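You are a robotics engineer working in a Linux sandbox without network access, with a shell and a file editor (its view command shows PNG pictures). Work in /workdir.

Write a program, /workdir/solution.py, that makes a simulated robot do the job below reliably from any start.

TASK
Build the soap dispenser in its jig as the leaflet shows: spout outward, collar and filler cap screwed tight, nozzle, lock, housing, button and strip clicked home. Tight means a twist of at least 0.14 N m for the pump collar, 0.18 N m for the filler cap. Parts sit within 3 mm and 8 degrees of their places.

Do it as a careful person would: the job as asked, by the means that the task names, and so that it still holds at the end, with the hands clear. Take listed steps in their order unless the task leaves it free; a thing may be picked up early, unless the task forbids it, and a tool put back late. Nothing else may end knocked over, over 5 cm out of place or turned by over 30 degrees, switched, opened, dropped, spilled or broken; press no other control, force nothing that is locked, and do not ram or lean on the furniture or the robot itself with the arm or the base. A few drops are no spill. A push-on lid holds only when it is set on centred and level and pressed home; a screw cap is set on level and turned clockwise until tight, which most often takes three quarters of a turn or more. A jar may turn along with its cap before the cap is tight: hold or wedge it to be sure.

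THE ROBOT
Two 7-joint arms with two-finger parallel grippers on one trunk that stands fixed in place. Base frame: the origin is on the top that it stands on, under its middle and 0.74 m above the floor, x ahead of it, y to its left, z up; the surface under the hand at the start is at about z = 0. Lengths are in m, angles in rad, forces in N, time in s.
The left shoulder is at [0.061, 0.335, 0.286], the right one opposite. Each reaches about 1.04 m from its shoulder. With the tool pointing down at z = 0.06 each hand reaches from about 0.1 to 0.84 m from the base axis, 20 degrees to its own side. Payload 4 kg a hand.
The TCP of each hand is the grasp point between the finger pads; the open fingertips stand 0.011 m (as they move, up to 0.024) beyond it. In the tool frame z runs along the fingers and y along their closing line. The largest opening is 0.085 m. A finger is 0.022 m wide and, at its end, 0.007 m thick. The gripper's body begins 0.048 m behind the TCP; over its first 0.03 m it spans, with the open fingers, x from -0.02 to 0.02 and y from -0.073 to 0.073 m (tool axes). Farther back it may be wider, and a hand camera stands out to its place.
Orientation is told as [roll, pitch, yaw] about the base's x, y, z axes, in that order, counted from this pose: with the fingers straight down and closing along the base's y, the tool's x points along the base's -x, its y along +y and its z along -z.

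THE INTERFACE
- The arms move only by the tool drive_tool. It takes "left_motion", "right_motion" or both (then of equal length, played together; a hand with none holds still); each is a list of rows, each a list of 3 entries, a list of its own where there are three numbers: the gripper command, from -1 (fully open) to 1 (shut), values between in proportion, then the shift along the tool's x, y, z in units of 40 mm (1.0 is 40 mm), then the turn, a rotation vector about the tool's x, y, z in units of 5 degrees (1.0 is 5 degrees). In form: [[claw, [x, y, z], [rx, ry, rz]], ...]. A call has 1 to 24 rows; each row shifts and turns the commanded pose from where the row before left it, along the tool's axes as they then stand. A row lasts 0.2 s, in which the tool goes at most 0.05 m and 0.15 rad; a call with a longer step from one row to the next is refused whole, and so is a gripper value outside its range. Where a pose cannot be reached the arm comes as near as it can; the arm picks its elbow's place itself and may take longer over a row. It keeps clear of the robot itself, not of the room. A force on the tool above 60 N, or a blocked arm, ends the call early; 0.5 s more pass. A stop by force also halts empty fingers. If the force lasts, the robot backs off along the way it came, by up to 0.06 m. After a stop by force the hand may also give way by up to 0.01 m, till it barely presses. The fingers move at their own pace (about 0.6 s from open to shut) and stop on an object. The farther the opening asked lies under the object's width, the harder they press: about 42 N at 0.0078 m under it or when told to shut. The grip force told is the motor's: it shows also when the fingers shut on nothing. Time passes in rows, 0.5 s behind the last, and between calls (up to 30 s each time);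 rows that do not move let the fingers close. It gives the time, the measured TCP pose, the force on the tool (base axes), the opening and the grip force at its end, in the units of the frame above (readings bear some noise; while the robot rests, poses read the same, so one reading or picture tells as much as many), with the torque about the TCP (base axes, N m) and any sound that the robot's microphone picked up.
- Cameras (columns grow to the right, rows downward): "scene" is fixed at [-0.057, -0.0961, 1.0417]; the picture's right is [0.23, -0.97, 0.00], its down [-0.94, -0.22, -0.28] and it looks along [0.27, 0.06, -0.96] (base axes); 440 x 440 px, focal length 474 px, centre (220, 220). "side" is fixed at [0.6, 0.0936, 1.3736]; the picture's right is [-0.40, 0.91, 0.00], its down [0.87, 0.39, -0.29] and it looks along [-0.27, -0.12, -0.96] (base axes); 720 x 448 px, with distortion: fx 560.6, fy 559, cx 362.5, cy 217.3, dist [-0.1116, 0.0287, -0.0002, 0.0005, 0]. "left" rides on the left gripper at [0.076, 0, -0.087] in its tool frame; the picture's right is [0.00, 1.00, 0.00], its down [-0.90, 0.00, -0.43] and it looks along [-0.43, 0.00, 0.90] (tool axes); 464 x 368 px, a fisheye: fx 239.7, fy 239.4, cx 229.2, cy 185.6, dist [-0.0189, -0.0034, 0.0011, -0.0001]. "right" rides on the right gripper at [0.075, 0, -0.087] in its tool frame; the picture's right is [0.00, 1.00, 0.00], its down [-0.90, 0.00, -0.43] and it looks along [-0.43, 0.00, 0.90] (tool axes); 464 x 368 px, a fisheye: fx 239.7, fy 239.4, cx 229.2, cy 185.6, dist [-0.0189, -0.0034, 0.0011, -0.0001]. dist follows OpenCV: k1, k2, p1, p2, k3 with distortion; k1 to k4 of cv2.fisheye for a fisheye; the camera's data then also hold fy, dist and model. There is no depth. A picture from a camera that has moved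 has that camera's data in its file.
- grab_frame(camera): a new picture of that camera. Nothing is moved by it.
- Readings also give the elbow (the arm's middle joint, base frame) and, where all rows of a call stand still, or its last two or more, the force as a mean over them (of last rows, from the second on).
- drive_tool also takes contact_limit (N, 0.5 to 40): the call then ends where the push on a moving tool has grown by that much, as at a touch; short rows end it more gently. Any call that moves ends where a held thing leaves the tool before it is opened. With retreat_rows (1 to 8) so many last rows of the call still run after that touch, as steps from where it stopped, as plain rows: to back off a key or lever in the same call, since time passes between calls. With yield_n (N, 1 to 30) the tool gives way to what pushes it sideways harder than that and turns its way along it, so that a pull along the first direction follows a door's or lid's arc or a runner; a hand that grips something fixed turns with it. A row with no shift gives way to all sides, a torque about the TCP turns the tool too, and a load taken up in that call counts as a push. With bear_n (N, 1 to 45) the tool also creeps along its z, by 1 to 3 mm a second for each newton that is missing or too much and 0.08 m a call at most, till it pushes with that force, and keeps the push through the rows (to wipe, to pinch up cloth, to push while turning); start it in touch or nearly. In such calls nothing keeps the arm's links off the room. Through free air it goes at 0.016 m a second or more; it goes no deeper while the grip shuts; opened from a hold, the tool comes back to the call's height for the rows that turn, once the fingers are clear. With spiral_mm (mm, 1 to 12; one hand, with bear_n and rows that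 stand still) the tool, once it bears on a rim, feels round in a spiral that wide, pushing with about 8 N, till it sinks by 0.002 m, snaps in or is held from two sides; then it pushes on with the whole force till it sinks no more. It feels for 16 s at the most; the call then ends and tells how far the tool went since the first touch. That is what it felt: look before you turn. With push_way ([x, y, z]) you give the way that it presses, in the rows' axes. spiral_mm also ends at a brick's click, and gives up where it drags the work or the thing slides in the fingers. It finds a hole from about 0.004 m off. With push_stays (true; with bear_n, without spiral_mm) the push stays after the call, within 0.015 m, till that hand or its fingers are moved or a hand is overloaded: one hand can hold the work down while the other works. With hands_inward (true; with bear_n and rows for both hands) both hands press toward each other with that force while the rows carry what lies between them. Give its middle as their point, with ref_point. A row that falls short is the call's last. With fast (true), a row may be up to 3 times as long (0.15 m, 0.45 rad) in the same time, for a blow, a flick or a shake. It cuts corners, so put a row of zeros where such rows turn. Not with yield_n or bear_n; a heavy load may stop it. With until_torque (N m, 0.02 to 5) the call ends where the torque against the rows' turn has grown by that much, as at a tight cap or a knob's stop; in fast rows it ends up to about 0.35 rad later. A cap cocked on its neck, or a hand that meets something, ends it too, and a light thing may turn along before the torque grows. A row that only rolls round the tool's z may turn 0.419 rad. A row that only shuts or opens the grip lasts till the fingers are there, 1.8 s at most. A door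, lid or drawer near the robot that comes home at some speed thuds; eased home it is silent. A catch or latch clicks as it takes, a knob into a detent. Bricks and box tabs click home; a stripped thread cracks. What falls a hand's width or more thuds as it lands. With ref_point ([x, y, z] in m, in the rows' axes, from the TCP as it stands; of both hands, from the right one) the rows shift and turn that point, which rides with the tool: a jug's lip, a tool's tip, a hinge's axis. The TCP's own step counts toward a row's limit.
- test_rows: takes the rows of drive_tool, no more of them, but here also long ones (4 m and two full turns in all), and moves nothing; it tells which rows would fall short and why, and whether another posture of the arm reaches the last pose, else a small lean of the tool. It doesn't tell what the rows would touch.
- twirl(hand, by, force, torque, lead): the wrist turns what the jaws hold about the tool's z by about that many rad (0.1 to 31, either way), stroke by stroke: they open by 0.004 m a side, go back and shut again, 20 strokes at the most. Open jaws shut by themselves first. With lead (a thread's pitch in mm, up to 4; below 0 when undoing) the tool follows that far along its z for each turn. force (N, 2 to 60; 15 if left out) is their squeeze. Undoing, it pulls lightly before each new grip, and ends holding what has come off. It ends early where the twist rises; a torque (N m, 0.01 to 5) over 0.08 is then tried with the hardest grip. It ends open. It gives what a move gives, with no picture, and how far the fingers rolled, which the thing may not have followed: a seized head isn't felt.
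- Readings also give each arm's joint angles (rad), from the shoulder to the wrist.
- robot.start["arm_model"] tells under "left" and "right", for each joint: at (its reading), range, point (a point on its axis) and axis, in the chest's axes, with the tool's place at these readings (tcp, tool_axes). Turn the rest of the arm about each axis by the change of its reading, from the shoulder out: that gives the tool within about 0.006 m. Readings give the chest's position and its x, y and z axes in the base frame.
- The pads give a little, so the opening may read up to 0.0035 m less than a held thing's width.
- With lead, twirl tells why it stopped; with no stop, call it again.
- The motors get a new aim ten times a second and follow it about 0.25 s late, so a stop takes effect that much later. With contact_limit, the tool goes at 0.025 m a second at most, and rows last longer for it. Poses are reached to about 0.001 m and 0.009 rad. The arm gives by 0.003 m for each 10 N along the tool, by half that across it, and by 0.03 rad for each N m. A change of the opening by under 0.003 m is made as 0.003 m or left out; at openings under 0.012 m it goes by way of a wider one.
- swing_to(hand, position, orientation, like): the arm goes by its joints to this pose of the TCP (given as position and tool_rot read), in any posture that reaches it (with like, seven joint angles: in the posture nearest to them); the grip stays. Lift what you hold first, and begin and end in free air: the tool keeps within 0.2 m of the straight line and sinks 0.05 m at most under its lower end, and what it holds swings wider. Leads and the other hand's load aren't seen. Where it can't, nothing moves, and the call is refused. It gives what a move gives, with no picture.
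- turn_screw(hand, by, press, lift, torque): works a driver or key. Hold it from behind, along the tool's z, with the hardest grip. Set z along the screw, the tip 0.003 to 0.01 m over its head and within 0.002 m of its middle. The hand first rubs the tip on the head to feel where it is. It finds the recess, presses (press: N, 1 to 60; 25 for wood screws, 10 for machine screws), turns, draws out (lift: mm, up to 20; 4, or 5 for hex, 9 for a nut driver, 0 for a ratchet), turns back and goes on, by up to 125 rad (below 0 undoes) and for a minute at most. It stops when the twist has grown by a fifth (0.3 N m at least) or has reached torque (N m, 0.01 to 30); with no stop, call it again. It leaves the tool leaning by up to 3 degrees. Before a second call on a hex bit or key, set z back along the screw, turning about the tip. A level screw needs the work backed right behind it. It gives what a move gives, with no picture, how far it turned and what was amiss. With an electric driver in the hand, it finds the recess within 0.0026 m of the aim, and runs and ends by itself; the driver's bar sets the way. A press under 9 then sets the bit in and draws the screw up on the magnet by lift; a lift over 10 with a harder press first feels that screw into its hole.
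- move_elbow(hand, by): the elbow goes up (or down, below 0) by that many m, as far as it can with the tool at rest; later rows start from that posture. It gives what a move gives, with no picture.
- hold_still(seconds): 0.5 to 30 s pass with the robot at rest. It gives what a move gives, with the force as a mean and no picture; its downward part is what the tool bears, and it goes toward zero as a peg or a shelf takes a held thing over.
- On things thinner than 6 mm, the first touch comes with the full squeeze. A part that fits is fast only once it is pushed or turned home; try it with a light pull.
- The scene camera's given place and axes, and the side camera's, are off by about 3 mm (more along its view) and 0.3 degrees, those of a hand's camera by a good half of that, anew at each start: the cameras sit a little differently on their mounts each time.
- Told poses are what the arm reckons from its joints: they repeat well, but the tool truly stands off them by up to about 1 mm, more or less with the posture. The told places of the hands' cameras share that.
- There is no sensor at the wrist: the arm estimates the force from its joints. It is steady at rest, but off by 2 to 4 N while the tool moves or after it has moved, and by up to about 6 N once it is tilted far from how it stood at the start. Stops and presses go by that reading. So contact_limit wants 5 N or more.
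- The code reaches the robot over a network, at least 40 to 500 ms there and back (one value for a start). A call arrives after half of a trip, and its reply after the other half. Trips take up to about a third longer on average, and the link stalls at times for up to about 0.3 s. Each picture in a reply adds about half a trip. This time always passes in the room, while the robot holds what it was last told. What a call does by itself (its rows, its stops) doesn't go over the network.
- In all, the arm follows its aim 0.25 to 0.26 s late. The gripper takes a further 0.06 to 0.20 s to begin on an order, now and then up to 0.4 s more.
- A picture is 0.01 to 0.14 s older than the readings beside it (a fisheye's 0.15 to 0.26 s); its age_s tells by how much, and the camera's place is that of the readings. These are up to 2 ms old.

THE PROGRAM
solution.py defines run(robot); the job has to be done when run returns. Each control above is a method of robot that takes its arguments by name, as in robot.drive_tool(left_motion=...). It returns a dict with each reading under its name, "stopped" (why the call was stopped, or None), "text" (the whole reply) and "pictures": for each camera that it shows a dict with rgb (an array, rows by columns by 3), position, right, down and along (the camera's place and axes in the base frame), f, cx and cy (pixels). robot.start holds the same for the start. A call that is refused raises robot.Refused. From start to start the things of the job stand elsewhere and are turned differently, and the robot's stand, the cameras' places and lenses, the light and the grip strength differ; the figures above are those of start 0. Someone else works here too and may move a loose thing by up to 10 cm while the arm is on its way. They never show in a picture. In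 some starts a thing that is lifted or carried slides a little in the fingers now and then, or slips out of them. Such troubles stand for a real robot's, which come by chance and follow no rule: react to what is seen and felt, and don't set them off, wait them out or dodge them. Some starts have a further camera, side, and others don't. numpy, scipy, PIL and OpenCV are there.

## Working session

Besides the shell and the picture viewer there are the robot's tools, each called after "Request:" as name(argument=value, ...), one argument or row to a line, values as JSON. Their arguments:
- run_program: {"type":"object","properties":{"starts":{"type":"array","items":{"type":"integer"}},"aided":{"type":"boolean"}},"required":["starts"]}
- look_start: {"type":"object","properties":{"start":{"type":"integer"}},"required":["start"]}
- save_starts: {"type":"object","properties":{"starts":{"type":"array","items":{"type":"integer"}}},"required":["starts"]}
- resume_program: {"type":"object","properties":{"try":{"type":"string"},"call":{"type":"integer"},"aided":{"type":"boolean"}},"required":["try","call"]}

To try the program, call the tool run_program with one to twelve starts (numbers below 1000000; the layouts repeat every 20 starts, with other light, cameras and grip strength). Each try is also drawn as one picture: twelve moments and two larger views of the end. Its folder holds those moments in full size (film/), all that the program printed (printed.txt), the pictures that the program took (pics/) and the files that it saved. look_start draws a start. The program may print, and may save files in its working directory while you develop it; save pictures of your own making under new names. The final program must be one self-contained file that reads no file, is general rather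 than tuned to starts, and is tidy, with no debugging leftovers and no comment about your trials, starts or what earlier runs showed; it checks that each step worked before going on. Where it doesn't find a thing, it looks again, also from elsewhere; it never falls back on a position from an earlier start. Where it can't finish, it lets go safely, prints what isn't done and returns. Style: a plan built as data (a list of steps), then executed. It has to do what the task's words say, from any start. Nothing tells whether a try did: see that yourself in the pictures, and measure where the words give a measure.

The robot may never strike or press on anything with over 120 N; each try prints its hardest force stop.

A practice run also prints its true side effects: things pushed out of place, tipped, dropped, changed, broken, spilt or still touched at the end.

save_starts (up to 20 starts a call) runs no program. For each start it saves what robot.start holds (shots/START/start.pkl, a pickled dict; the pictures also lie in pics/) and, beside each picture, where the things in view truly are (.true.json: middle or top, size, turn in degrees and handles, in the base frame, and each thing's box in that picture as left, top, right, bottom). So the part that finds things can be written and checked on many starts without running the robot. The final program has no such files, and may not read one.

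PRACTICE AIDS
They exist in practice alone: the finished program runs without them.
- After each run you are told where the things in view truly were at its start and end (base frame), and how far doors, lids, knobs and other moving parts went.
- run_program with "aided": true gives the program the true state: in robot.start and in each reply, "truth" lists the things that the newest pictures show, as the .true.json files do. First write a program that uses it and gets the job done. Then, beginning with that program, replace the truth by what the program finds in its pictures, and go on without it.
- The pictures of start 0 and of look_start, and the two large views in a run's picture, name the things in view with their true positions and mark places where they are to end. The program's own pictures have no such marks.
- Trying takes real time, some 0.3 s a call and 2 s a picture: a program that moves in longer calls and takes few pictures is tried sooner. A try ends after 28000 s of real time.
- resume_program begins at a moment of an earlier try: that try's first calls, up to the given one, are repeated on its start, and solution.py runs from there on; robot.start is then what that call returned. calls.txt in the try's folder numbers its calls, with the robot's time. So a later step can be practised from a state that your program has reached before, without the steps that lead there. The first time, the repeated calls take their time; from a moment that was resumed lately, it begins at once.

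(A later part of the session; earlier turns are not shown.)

```bash
cd /workdir; cat src/l_work.py src/m_plan.py dev/hooks.py dev/shots.py dev/truthpose.py dev/mock.py
```

```text
# ---------------------------------------------------------------- fitting the parts

FEEL_FORCE, CLICK_FORCE = 12.0, 30.0
TWIST = 0.33
NUDGES = np.array([(0, 0, 0), (0, 1, 0), (0, -1, 0), (1, 0, 0), (-1, 0, 0),
                   (1, 1.5, 0), (-1, -1.5, 0), (1, -1.5, 0), (-1, 1.5, 0)]) * MM
ATTEMPTS = 5


class Step:
    """One part and how it is fastened; lengths in mm.

    at: its underside's place on the plate; meets: the height above that at which it can first touch;
    free: the height down to which it goes without force; host: the part that takes it;
    spread: how far the jaws open to let it go; lead: its thread's pitch.
    """

    def __init__(self, part, how, at, meets, free, host=None, spread=12, lead=0.0):
        self.part, self.how, self.host, self.lead = part, how, host, lead
        self.seat = Pose(np.array(at) * MM)
        self.meets, self.free, self.spread = meets * MM, free * MM, spread * MM


class Worker:
    """Carries out the steps."""

    def __init__(self, robot):
        self.rig, self.bench = Rig(robot), Bench()
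        self.mover = Mover(self.rig, self.bench)
        self.scout, self.planner = Scout(self.mover), Planner(self.mover)

    def persist(self, what, action, *arguments):
        """Tries an action till it works, and puts the hands right after each failure."""
        for _ in range(ATTEMPTS):
            try:
                action(*arguments)
                return True
            except Trouble as trouble:
                print(f"{what}: {trouble}")
                log('TROUBLE', what, trouble)
                self.recover()
        return False

    def recover(self):
        """Lifts the hands clear, and sets down what they hold."""
        for arm in self.rig.arms.values():
            try:
                arm.rest()
                arm.aim = arm.pose
                if arm.load and not arm.grips(arm.load.width):
                    self.bench.fallen[arm.load.part] = (arm.pose @ arm.load.pose).p
                    self.let_go(arm, arm.load.width + 0.012, 0.0)
                arm.go(arm.aim.at_least(0.13), step=0.01)
                if arm.load:
                    self.set_aside(arm)
            except Trouble as trouble:
                print(f"{arm.hand} hand: {trouble}")

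    def set_aside(self, arm):
        for lean in (upright_lean(arm.load) or 0.0, *LEANS):
            hold = setting_down(arm.load, lean)
            goal = hold and self.planner.landing(Traveller.of(arm), hold)[1]
            if goal:
                return self.put(arm, goal)
        raise Trouble("there is no room to set the part down")

    def fit(self, step):
        if step.part not in self.bench.seated:
            arm = self.fetch(step)
            home = self.insert(arm, step, self.line_up(arm, step))
            getattr(self, step.how)(arm, step, home)
            self.bench.seated[step.part] = step.seat
        arm = self.mover.working
        seat = self.bench.plate @ step.seat
        if not self.scout.in_place(self.scout.overhead(arm, seat.p, arm.aim.yaw, 0.11), step):
            del self.bench.seated[step.part]
            raise Trouble("it is not seen in its seat")
        self.scout.note_jig(arm)

    def fetch(self, step):
        """The arm that holds a part ready for its seat, after standing it up or freeing it if need be."""
        for _ in range(8):
            if step.part not in self.bench.loose:
                self.scout.search(step.part)
            seat = self.bench.plate @ step.seat
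            rough = self.planner.choose(step.part, seat)
            arm = self.mover.take(rough.hand)
            if not self.scout.inspect(arm, rough.load.part, rough.tool.yaw) or step.part not in self.bench.loose:
                continue
            grip = self.planner.choose(step.part, seat)
            if grip.load.part is rough.load.part and grip.hand == rough.hand:
                self.pick(arm, grip)
                if grip.landing is None:
                    return arm
                self.put(arm, grip.landing)
        raise Trouble("it could not be made ready")

    def pick(self, arm, grip):
        part, width = grip.load.part, grip.load.width
        log('pick', part.name, arm.hand, 'moving' if grip.landing else '', grip.tool.p, grip.tool.yaw / DEG, np.arccos(-grip.tool.R[2, 2]) / DEG, grip.opening)
        arm.jaws(grip.opening)
        self.mover.travel(arm, grip.tool.raised(HEADROOM + 0.004 - lowest(grip.tool, width)[0]))
        arm.go(grip.tool, step=0.005, contact_limit=10)
        arm.jaws(max(0.0, width - (min(part.squeeze, 0.0034) if grip.landing else part.squeeze)))
        log('   width', arm.width, width, arm.reading('gripper_force'), (arm.pose.p - grip.tool.p) / MM)
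        if not arm.grips(width):
            self.scout.refuted[part] = self.bench.loose[part].R[:, 2]
            self.let_go(arm, grip.opening, APPROACH)
            raise Trouble("the fingers did not close on it as expected")
        del self.bench.loose[part]
        arm.clicked = False
        arm.load = Load(part, grip.load.pose.moved(arm.pose.inv()(grip.tool.p) * [1, 0, 1]), width)
        if grip.landing is None:
            log('   before', error(part, arm.pose @ arm.load.pose))
            arm.load, fit = self.scout.held(arm.look(), arm.load, (0.0015, 0, 0, 0), (0.0005, 0.0003, 0.0007, 1e-6))
            log('   held', fit.values * 1000, 'sup', fit.support, fit.count, 'spread', fit.spread * 1000)
        arm.go(grip.tool.raised(0.02), step=0.01)

    def put(self, arm, goal):
        """Lowers a load till the mat bears it, and lets go."""
        load = arm.load
        self.mover.travel(arm, goal.raised(LANDING_HEIGHT))
        self.lower(arm, goal, -0.008, 3.5)
        self.ease(arm)
        pose = goal @ load.pose
        self.bench.loose[load.part] = Pose(pose.p * [1, 1, 0], rot_z(pose.yaw)) if is_upright(pose) else pose
        self.let_go(arm, min(arm.width + 0.014, FULL_OPENING), goal.p[2] + APPROACH - arm.aim.p[2])

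    @staticmethod
    def ease(arm):
        """Takes the push off."""
        arm.go(Pose(arm.pose.p - UP * MM, arm.pose.R).at_least(arm.aim.p[2]), step=0.004)

    @staticmethod
    def let_go(arm, opening, rise):
        arm.load = None
        arm.jaws(opening)
        arm.go(arm.aim.raised(rise), step=0.01)

    def line_up(self, arm, step):
        """Brings the part just over its seat, and gives the tool's pose at which it is home."""
        def home_in(view):
            return self.scout.seat(view, step, [(step.part.shape, view.tool @ arm.load.pose)]) @ arm.load.pose.inv()

        view = self.scout.beside_jig(arm, self.bench.plate @ step.seat @ arm.load.pose.inv())
        slide, share = self.scout.slide(view, arm.load)
        log('   beside', slide, share, error(step.part, arm.pose @ arm.load.pose))
        if slide > 0.002:
            raise Trouble("it has slid in the fingers")
        home = home_in(view)
        self.mover.travel(arm, home.raised(step.meets + 0.006))
        again = home_in(arm.look())
        log('   again', (again.p - home.p) / MM, 'pose', (arm.pose.p - arm.aim.p) / MM, error(step.part, arm.pose @ arm.load.pose))
        return home.towards(again, 0.6)

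    @staticmethod
    def lower(arm, home, depth, most, stride=0.002, steady=False):
        """Lowers the aim step by step to a depth, till the push grows too much or a catch clicks; gives the height.

        A push bends the arm aside; if steady, the aim makes up for that.
        """
        idle, height = arm.force[2], arm.aim.p[2] - home.p[2]
        trace = []
        while height > depth + 1e-4 and arm.force[2] - idle < most and not arm.clicked:
            height = max(depth, height - stride)
            shift = np.clip((arm.aim.p - arm.pose.p) * [1, 1, 0], -0.004, 0.004)
            tilt = np.clip(turn_vector(arm.aim.R @ arm.pose.R.T) * [1, 1, 0], -0.04, 0.04)
            arm.go(Pose(home.p + steady * shift + UP * height, rot_about(steady * tilt) @ home.R), step=0.001)
            trace.append('%.0f:%.1f[%.1f,%.1f](%.0f,%.0f,%.0f)' % (height / MM, *((arm.pose.p - home.p)[[2, 0, 1]] / MM), *arm.force))
            if steady and arm.pose.p[2] < home.p[2] - 0.002:
                break
        log('     ', ' '.join(trace), 'CLICK' * arm.clicked)
        return arm.pose.p[2] - home.p[2]

    def insert(self, arm, step, home):
        """Lowers the part into its seat; where it stands on a rim, it is tried a little to the side."""
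        for nudge in NUDGES:
            aim = home.moved(nudge)
            arm.go(aim.raised(arm.aim.p[2] - aim.p[2]), step=0.001)
            height = self.lower(arm, aim, step.free - 0.003, FEEL_FORCE, 0.003)
            if arm.clicked or height < step.free + 0.0025:
                return aim
            arm.go(aim.raised(height + 0.003), step=0.004)
        raise Trouble("it does not go into its seat")

    def leave(self, arm, step, home):
        self.ease(arm)
        self.let_go(arm, step.part.width + step.spread, 0.04)

    def press(self, arm, home):
        """Pushes straight down from where the hand is till a catch clicks."""
        return self.lower(arm, Pose([*arm.pose.p[:2], home.p[2]], home.R), -0.022, CLICK_FORCE, steady=True)

    def click(self, arm, step, home):
        """Pushes the part home in the grip or, if it slides in the grip, with the fingertips."""
        self.press(arm, home)
        self.leave(arm, step, home)
        if not arm.clicked:
            opening = max(0.0, step.part.width - 0.028)
            top = Pose([*home.p[:2], step.seat.p[2] + step.part.shape.high[2] + tip_depth(opening)], home.R)
            arm.go(top.raised(step.meets + 0.01), step=0.01)
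            arm.jaws(opening)
            height = self.press(arm, top)
            arm.go(top.raised(0.03), step=0.005)
            if not arm.clicked and height > 0.001:
                raise Trouble("it does not click home")

    def screw(self, arm, step, home):
        for _ in range(3):
            reply = self.rig.call("twirl", hand=arm.hand, by=24, force=20, torque=TWIST, lead=step.lead)
            arm.aim, arm.load = arm.pose, None
            log('   twirl', reply.get('fingers rolled'), reply['stopped'], (arm.pose.p - home.p) / MM, arm.width, arm.joints)
            if "twist" in (reply["stopped"] or ""):
                return self.let_go(arm, step.part.width + step.spread, 0.04)
        raise Trouble("it does not come tight")


# ---------------------------------------------------------------- the job

PLAN = [
    Step(SEAL, "leave", (0, 9.6, 14), meets=8, free=7, spread=2.6),
    Step(LOCK, "click", (0, -113.4, 14), meets=12.6, free=7),
    Step(NOZZLE, "click", (0, 112.8, 14), meets=9, free=5),
    Step(BODY, "leave", (0, 70.3, 14), meets=12.2, free=0),
    Step(VALVE, "leave", (0, 70.3, 19), meets=35, free=25, host=BODY),
    Step(SPRING, "leave", (0, 70.3, 22), meets=32, free=22, host=BODY),
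    Step(PISTON, "leave", (0, 70.3, 43), meets=11, free=0, host=BODY),
    Step(COLLAR, "screw", (0, 70.3, 43), meets=28, free=6, host=PISTON, lead=2.0),
    Step(HOUSING, "click", (0, 70.3, 14), meets=25, free=2),
    Step(BUTTON, "click", (0, 70.3, 72.5), meets=11, free=1, host=PISTON),
    Step(TANK, "leave", (0, -32.4, 24), meets=13.4, free=0),
    Step(STRIP, "click", (0, -9.8, 64), meets=4.3, free=1, host=TANK),
    Step(SIEVE, "leave", (0, -73.9, 66.3), meets=13, free=0, host=TANK),
    Step(CAP, "screw", (0, -73.9, 72.5), meets=15, free=5.5, host=TANK, lead=2.5),
]


def run(robot):
    worker = Worker(robot)
    todo = list(PLAN)
    if worker.persist("arms", worker.mover.draw_in) and worker.persist("jig", worker.scout.get_bearings):
        while todo and worker.persist(todo[0].part.name, worker.fit, todo[0]):
            todo.pop(0)
    for hand in SIDES:
        worker.persist(f"{hand} arm", worker.mover.park, hand)
    print("Not done: " + ", ".join(step.part.name for step in todo) if todo else "The dispenser is built.")


import pickle, time
np.set_printoptions(suppress=True,linewidth=220)
LOG=open('log.txt','a'); TRUTH={}; NOW={'t':0,'n':0,'pics':0}; SHOTS=[]; HELD=[]
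def log(*a):
    print('%d/%d/%.0f'%(NOW['n'],NOW['pics'],NOW['t']),*[np.round(x,3 if abs(x).max()<1 else 2) if isinstance(x,np.ndarray) else (round(float(x),4) if isinstance(x,float) else x) for x in a],file=LOG,flush=True)
def error(part,pose):
    t=TRUTH.get(part.name)
    if t is None: return ''
    return 'ERR %s tilt %s/%.0f yaw %.0f'%(np.round((pose(part.shape.middle)-t['centre'])/MM,1),t['tilt'],np.arccos(np.clip(pose.R[2,2],-1,1))/DEG,wrap(pose.yaw-(t['yaw']+90)*DEG,2*np.pi/(part.ways or 360))/DEG)
_call=Rig.call
def call(self,control,**k):
    r=_call(self,control,**k); NOW['n']+=1; NOW['t']=r.get('t',NOW['t'])
    if control=='grab_frame':
        NOW['pics']+=1; TRUTH.clear()
        for t in r.get('truth',[]): TRUTH[t['name']]=t
        a=self.arms[k['camera']]; SHOTS.append((NOW['n'],k['camera'],a.pose.p,a.pose.R,a.width,a.mount.p,a.mount.R,a.load and (a.load.part.name,a.load.pose.p,a.load.pose.R),r.get('truth')))
        pickle.dump(SHOTS,open('shots.pkl','wb'))
    elif control!='test_rows':
        for a in self.arms.values():
            if a.load: HELD.append((NOW['n'],NOW['t'],control,a.hand,a.load.part.name,a.pose.p,a.pose.R,a.width,a.force,a.load.pose.p,a.load.pose.R,a.joints,a.reading('gripper_force'),next((t for t in r.get('truth',[]) if t['name']==a.load.part.name),None)))
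        if 'left the tool' in r['text'] or NOW['n']%20==0: pickle.dump(HELD,open('held.pkl','wb'))
        e=' | '.join(l for l in r['text'].split('\n') if l and not l.startswith(('t:','left_','right_','chest','left joints','right joints','hardest press','stops so far')))
        if e: log('   >',control,e[:200])
    return r
Rig.call=call
exec(open('/workdir/dev/vis.py').read())
import pickle,re
PARTS={p.name:p for p in KIT}
def log(*a): pass
def error(*a): return ''
class Run:
    def __init__(s,d):
        s.d=d if d.startswith('/') else '/workdir/runs/'+d; s.S=pickle.load(open(s.d+'/shots.pkl','rb')); s.files=sorted(glob.glob(s.d+'/pics/*.png')); s.files=[f for f in s.files if not os.path.basename(f).startswith('000_')]
        s.lines=[(int(l.split('/')[1]),l.split(' ',1)[1].strip()) for l in open(s.d+'/log.txt')]
    def view(s,k):
        n,h,p,R,w,mp,mR,load,truth=s.S[k-1]; v=View(loadpic(s.files[k-1]),Pose(p,R),w,Pose(mp,mR)); v.hand=h; v.name='%s#%d'%(s.d.split('start')[1],k)
        v.load=load and Load(PARTS[load[0]],Pose(load[1],load[2]),w); v.truth={t['name']:t for t in truth or []}; return v
    def find(s,word): return [(k,t) for k,t in s.lines if t.startswith(word)]
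    def jig(s):
        t=s.find('calib')[-1][1]; return Pose(np.array([float(x) for x in re.findall(r'\[([^\]]*)\]',t)[3].split()])*MM)
def crop(v,point,r,size=200,pix=()):
    return cv2.resize(draw(v,pix,size/2/r,(v.project(point),r)),(size,size))
def show(tiles,n): save('/workdir/pics/t.png',grid(tiles,n))
import pickle, time
np.set_printoptions(suppress=True,linewidth=200)
LOG=open('log.txt','a')
def log(*a):
    print(*[np.round(x,4) if isinstance(x,np.ndarray) else (round(float(x),4) if isinstance(x,float) else x) for x in a],file=LOG,flush=True)
def true_pose(t):
    PARTS={p.name:p for p in KIT}
    n=t['name']; c=np.array(t['centre']); yaw=t['yaw']*DEG
    if n=='leaflet': return Pose(c*[1,1,0],rot_z(yaw+np.pi/2))@Pose([-0.097,0,0])
    if n=='back plate': return Pose(c*[1,1,0],rot_z(yaw+np.pi/2))
    sh=PARTS[n].shape; R=rot_z(yaw+np.pi/2)
    if t['tilt']>45: R=rot_z(yaw-(np.pi/2 if n=='soap nozzle' else np.pi))@rot_y(t['tilt']*DEG)@rot_z(np.pi if n=='soap nozzle' else 0)
    return Pose(c-R@sh.middle,R)
"""Kinematic mock: runs planner and mover on true layouts without pictures."""
import pickle,os,sys,time,glob
D=os.environ.get('MK','/tmp/mk'); os.makedirs(D,exist_ok=True); os.chdir(D); open('log.txt','w')
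sys.path.insert(0,'/workdir/dev'); from truth import load
for f in sorted(glob.glob('/workdir/src/*.py'))+['/workdir/dev/hooks.py']: exec(compile(open(f).read(),f,'exec'))
_s=open('/workdir/dev/truthpose.py').read(); exec(_s[_s.index('def true_pose'):])
JIGS=eval(open('/workdir/dev/jigs.txt').read()) if os.path.exists('/workdir/dev/jigs.txt') else {}
class R:
    class Refused(Exception): pass
    def __init__(s,S):
        s.start=pickle.load(open(f'/workdir/shots/{S}/start.pkl','rb')); s.r=dict(s.start); s.r['text']=''; s.r['stopped']=None
    def swing_to(s,hand,position,orientation,like):
        s.r[hand+'_position']=position; s.r[hand+'_tool_rot']=orientation; s.r[hand+'_joint angles']=like; s.r['t']+=4; return s.r
    def test_rows(s,**k):
        assert all(0<len(v)<=24 for v in k.values()),[len(v) for v in k.values()]; return {'text':'every row is in reach'}
    def drive_tool(s,**k):
        for h in SIDES:
            for c,d,t in k.get(h+'_motion',[]):
                assert np.linalg.norm(d)<=1.25 and np.linalg.norm(t)*np.pi/36<=0.15,(d,t)
                M=Rotation.from_euler('xyz',s.r[h+'_tool_rot']).as_matrix()@DOWN_FRAME
                s.r[h+'_position']=np.array(s.r[h+'_position'])+M@d*0.04; M=M@rot_about(np.array(t)*np.pi/36); s.r[h+'_tool_rot']=Rotation.from_matrix(M@DOWN_FRAME).as_euler('xyz')
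                q=inverse(h,Pose(s.r[h+'_position'],M),0); s.r['t']+=0.2
                if q is not None: s.r[h+'_joint angles']=q
                w=(1-c)/2*0.085; s.r[h+'_width']=max(w,W[0]); s.r[h+'_gripper_force']=20.*(w<W[0])
        s.r['t']+=0.7
        return s.r
    def twirl(s,**k): return {**s.r,'stopped':'twist'}
    def hold_still(s,**k): return s.r
W=[0]; ATTEMPTS=1
def layout(S,rng=None):
    T=load(S); names={p.name:p for p in KIT}
    J=true_pose(T['back plate']) if 'back plate' in T else Pose([*JIGS[S],0])
    L=true_pose(T['leaflet']) if 'leaflet' in T else Pose(J.p+[0.178,0,0])
    loose={names[n]:true_pose(t) for n,t in T.items() if n in names}
    for p,P in loose.items():
        if p is NOZZLE: P=Pose(P(p.shape.middle),P.R@rot_z(0))@Pose(-p.shape.middle)
        loose[p]=P.raised(-P(p.shape.points)[:,2].min())
    return J,L,loose
def bearings(self):
    self.survey(); b=self.bench; b.board,b.leaflet,b.loose=layout(S); b.plate=b.board
    for hand,side in SIDES.items():
        arm=self.mover.take(hand)
        for k in range(4):
            pose=Pose(b.board.p+UP*0.11,pointing_down(side*(85*k-10)*DEG)); po=self.admits(arm,pose)
            if not po: print('no roll',hand,k)
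            elif k: arm.swing(pose,po[0])
            else: self.mover.travel(arm,pose)
    self.note_jig(arm)
def inspect(self,arm,part,yaw):
    self.overhead(arm,self.bench.loose[part](part.shape.middle),yaw,0.11); return True
Scout.get_bearings=bearings; Scout.inspect=inspect; Arm.look=lambda s:type('V',(),{'tool':s.pose,'opening':s.width})
F=Fit(np.zeros(4),np.zeros(4),1,1)
Scout.held=lambda s,v,l,a,b:(l,F); Scout.seat=lambda s,v,st,o:s.bench.plate@st.seat; Scout.in_place=lambda *a:True
def search(s,part): raise Trouble('lost')
Scout.search=search; Scout.slide=lambda *a:(0,1)
_press=Worker.press
def press(s,arm,home): arm.clicked=True
Worker.press=press
_pick=Worker.pick
def pick(s,arm,grip):
    W[0]=grip.load.width; p=grip.load.part; room=s.mover.room(arm.hand,p)
    g=min(room.hand_gaps(grip.tool,grip.opening)[0],room.hand_gaps(grip.tool,W[0])[0])
    if grip.landing or g<0.006: OUT.append('%s:%s%s g%.0f'%(p.name.split()[1],arm.hand[0],' L%.0f/%.0f'%(np.arccos(-grip.tool.R[2,2])/DEG,np.arccos(-grip.landing.R[2,2])/DEG) if grip.landing else '',g/MM))
    _pick(s,arm,grip)
Worker.pick=pick
if __name__=='__main__':
  for S in map(int,sys.argv[1:]):
    try: layout(S)
    except KeyError: continue
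    OUT=[]; t0=time.time(); r=R(S); NOW['n']=0; print('==',S,end=' '); run(r); print('   t %.0f calls %d cpu %.0f'%(r.r['t'],NOW['n'],time.time()-t0),'; '.join(OUT))
```

```bash
cd /workdir; cp -r src /workdir/dev/src_023; grep -h twirl runs/023_start8/log.txt | cut -c1-260 | head -4; cat dev/vis.py | head -40; grep -h DROPPED runs/022_start2*/log.txt | cut -c1-150
```

```text
554/84/990    > twirl fingers rolled: 16.755 | strokes: 6
554/84/990    twirl 16.755 None [-1.87 -0.26  4.91] 0.0487 [ 1.49  0.76  0.81  1.81 -0.7   0.87 -2.96]
555/84/1016    > twirl fingers rolled: 2.077 | strokes: 3 | stopped: the twist at the wrist rose to the torque asked for
555/84/1016    twirl 2.077 the twist at the wrist rose to the torque asked for [-1.87  0.04  5.41] 0.0487 [ 1.16  0.65  0.28  1.81 -0.26  0.71 -1.44]
import glob,json,os,sys
sys.path.insert(0,'/workdir/dev')
for _f in sorted(glob.glob('/workdir/src/*.py')): exec(compile(open(_f).read(),_f,'exec'))
from cam import loadpic,save,grid
np.set_printoptions(suppress=True,precision=2,linewidth=170)
def nominal(hand):
    d=loadpic(f'/workdir/shots/18/pics/000_{hand}.png'); import pickle; st=pickle.load(open('/workdir/shots/18/start.pkl','rb'))
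    tool=Pose(st[hand+'_position'],Rotation.from_euler('xyz',st[hand+'_tool_rot']).as_matrix()@DOWN_FRAME)
    return tool.inv()@Pose(d['position'],np.stack([d[k] for k in('right','down','along')],1))
NOM={h:nominal(h) for h in SIDES}
def pic(run,n): return glob.glob('/workdir/runs/%03d*/pics/%03d_[lr]*.png'%(run,n))[0]
def view(f,opening=0.085,mount=None):
    d=loadpic(f); h='left' if 'left' in f[-10:] else 'right'
    told=Pose(d['position'],np.stack([d[k] for k in('right','down','along')],1))
    v=View(d,told@NOM[h].inv(),opening,(mount or {}).get(h,Pose())); v.hand=h; v.name=f.split('/')[-3][:3]+'/'+f.split('/')[-1][:-4]; return v
def draw(v,pix,k=3,crop=None,col=None):
    im=cv2.resize((255*(v.image/255)**0.8).astype(np.uint8),None,fx=k,fy=k,interpolation=cv2.INTER_CUBIC)
    m=cv2.resize(v.open.astype(np.uint8),None,fx=k,fy=k,interpolation=cv2.INTER_NEAREST); im[cv2.morphologyEx(m,cv2.MORPH_GRADIENT,np.ones((2,2),np.uint8))>0]=(0,200,255)
    for j,u in enumerate(pix): cv2.circle(im,(int(round((u[0]+.5)*k-.5)),int(round((u[1]+.5)*k-.5))),1,(255,0,0) if col is None else col[j],-1)
    if crop is not None:
        c,r=crop; im=cv2.getRectSubPix(im,(int(2*r*k),int(2*r*k)),(float(int(c[0]*k)),float(int(c[1]*k))))
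    cv2.putText(im,getattr(v,'name',''),(4,12),0,0.45,(255,255,0)); return im
def twist(x): return Pose(x[:3],rot_about(x[3:6]))
def level(P,x): return Pose(P.p+[x[0],x[1],0],rot_z(x[2])@P.R)
326/45/629 DROPPED pump body ref 41 now 45 from [0.019 0.054 0.1  ] (array([ 0., 76., 39.]), 58)
367/52/694 DROPPED check valve ref 45 now 52 from [-0.018  0.084  0.12 ] (array([-78.,  93.,   6.]), 105)
407/59/747 DROPPED pump spring ref 52 now 59 from [-0.019  0.028  0.1  ] (array([ 5., 20., 34.]), 19)
446/66/800 DROPPED blue piston ref 59 now 66 from [-0.003  0.079  0.14 ] (array([64., 61., 12.]), 77)
487/73/852 DROPPED pump collar ref 66 now 73 from [-0.12   0.033  0.083] (array([-121.,  100.,    7.]), 0)
527/80/917 DROPPED pump housing ref 73 now 80 from [0.021 0.048 0.14 ] (array([-6.,  0., 59.]), 41)
568/87/973 DROPPED push button ref 80 now 87 from [0.016 0.037 0.13 ] (array([106., -20.,  22.]), 84)
613/94/1060 DROPPED soap tank ref 87 now 94 from [ 0.009 -0.047  0.15 ] (array([133., -64.,  25.]), 90)
683/102/1165 DROPPED front strip ref 94 now 102 from [-0.12  -0.044  0.089] (array([-120.,   16.,    6.]), 0)
725/109/1216 DROPPED filler sieve ref 102 now 109 from [-0.008 -0.044  0.15 ] (array([-154.,  -90.,   11.]), 76)
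766/116/1269 DROPPED filler cap ref 109 now 116 from [ 0.016 -0.113  0.1  ] (array([-162., -116.,   18.]), 89)
298/42/518 DROPPED pump body ref 38 now 42 from [0.01  0.102 0.1  ] (array([130.,  92.,  17.]), 90)
337/49/561 DROPPED check valve ref 42 now 49 from [0.013 0.086 0.1  ] (array([-4., 69., 20.]), 105)
376/56/609 DROPPED pump spring ref 49 now 56 from [-0.014  0.084  0.1  ] (array([-90.,  -7.,   8.]), 90)
418/63/657 DROPPED blue piston ref 56 now 63 from [-0.018  0.032  0.11 ] (array([-7., 70., 34.]), 55)
460/70/731 DROPPED pump collar ref 63 now 70 from [0.007 0.048 0.11 ] (array([-12.,  47.,  42.]), 9)
514/78/808 DROPPED pump housing ref 70 now 78 from [-0.02   0.087  0.13 ] (array([ 1., 93., 67.]), 7)
572/86/895 DROPPED push button ref 78 now 86 from [0.12  0.055 0.092] (array([143., 166.,   8.]), 180)
630/94/1024 DROPPED soap tank ref 86 now 94 from [-0.002 -0.025  0.12 ] (array([-11., -32.,  57.]), 69)
669/101/1077 DROPPED front strip ref 94 now 101 from [-0.12  -0.011  0.095] (array([-116.,  -71.,    6.]), 0)
739/109/1227 DROPPED filler sieve ref 101 now 109 from [ 0.013 -0.072  0.15 ] (array([ 83., -18.,  11.]), 76)
800/117/1327 DROPPED filler cap ref 109 now 117 from [ 0.013 -0.073  0.14 ] (array([  94., -112.,   18.]), 89)
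```

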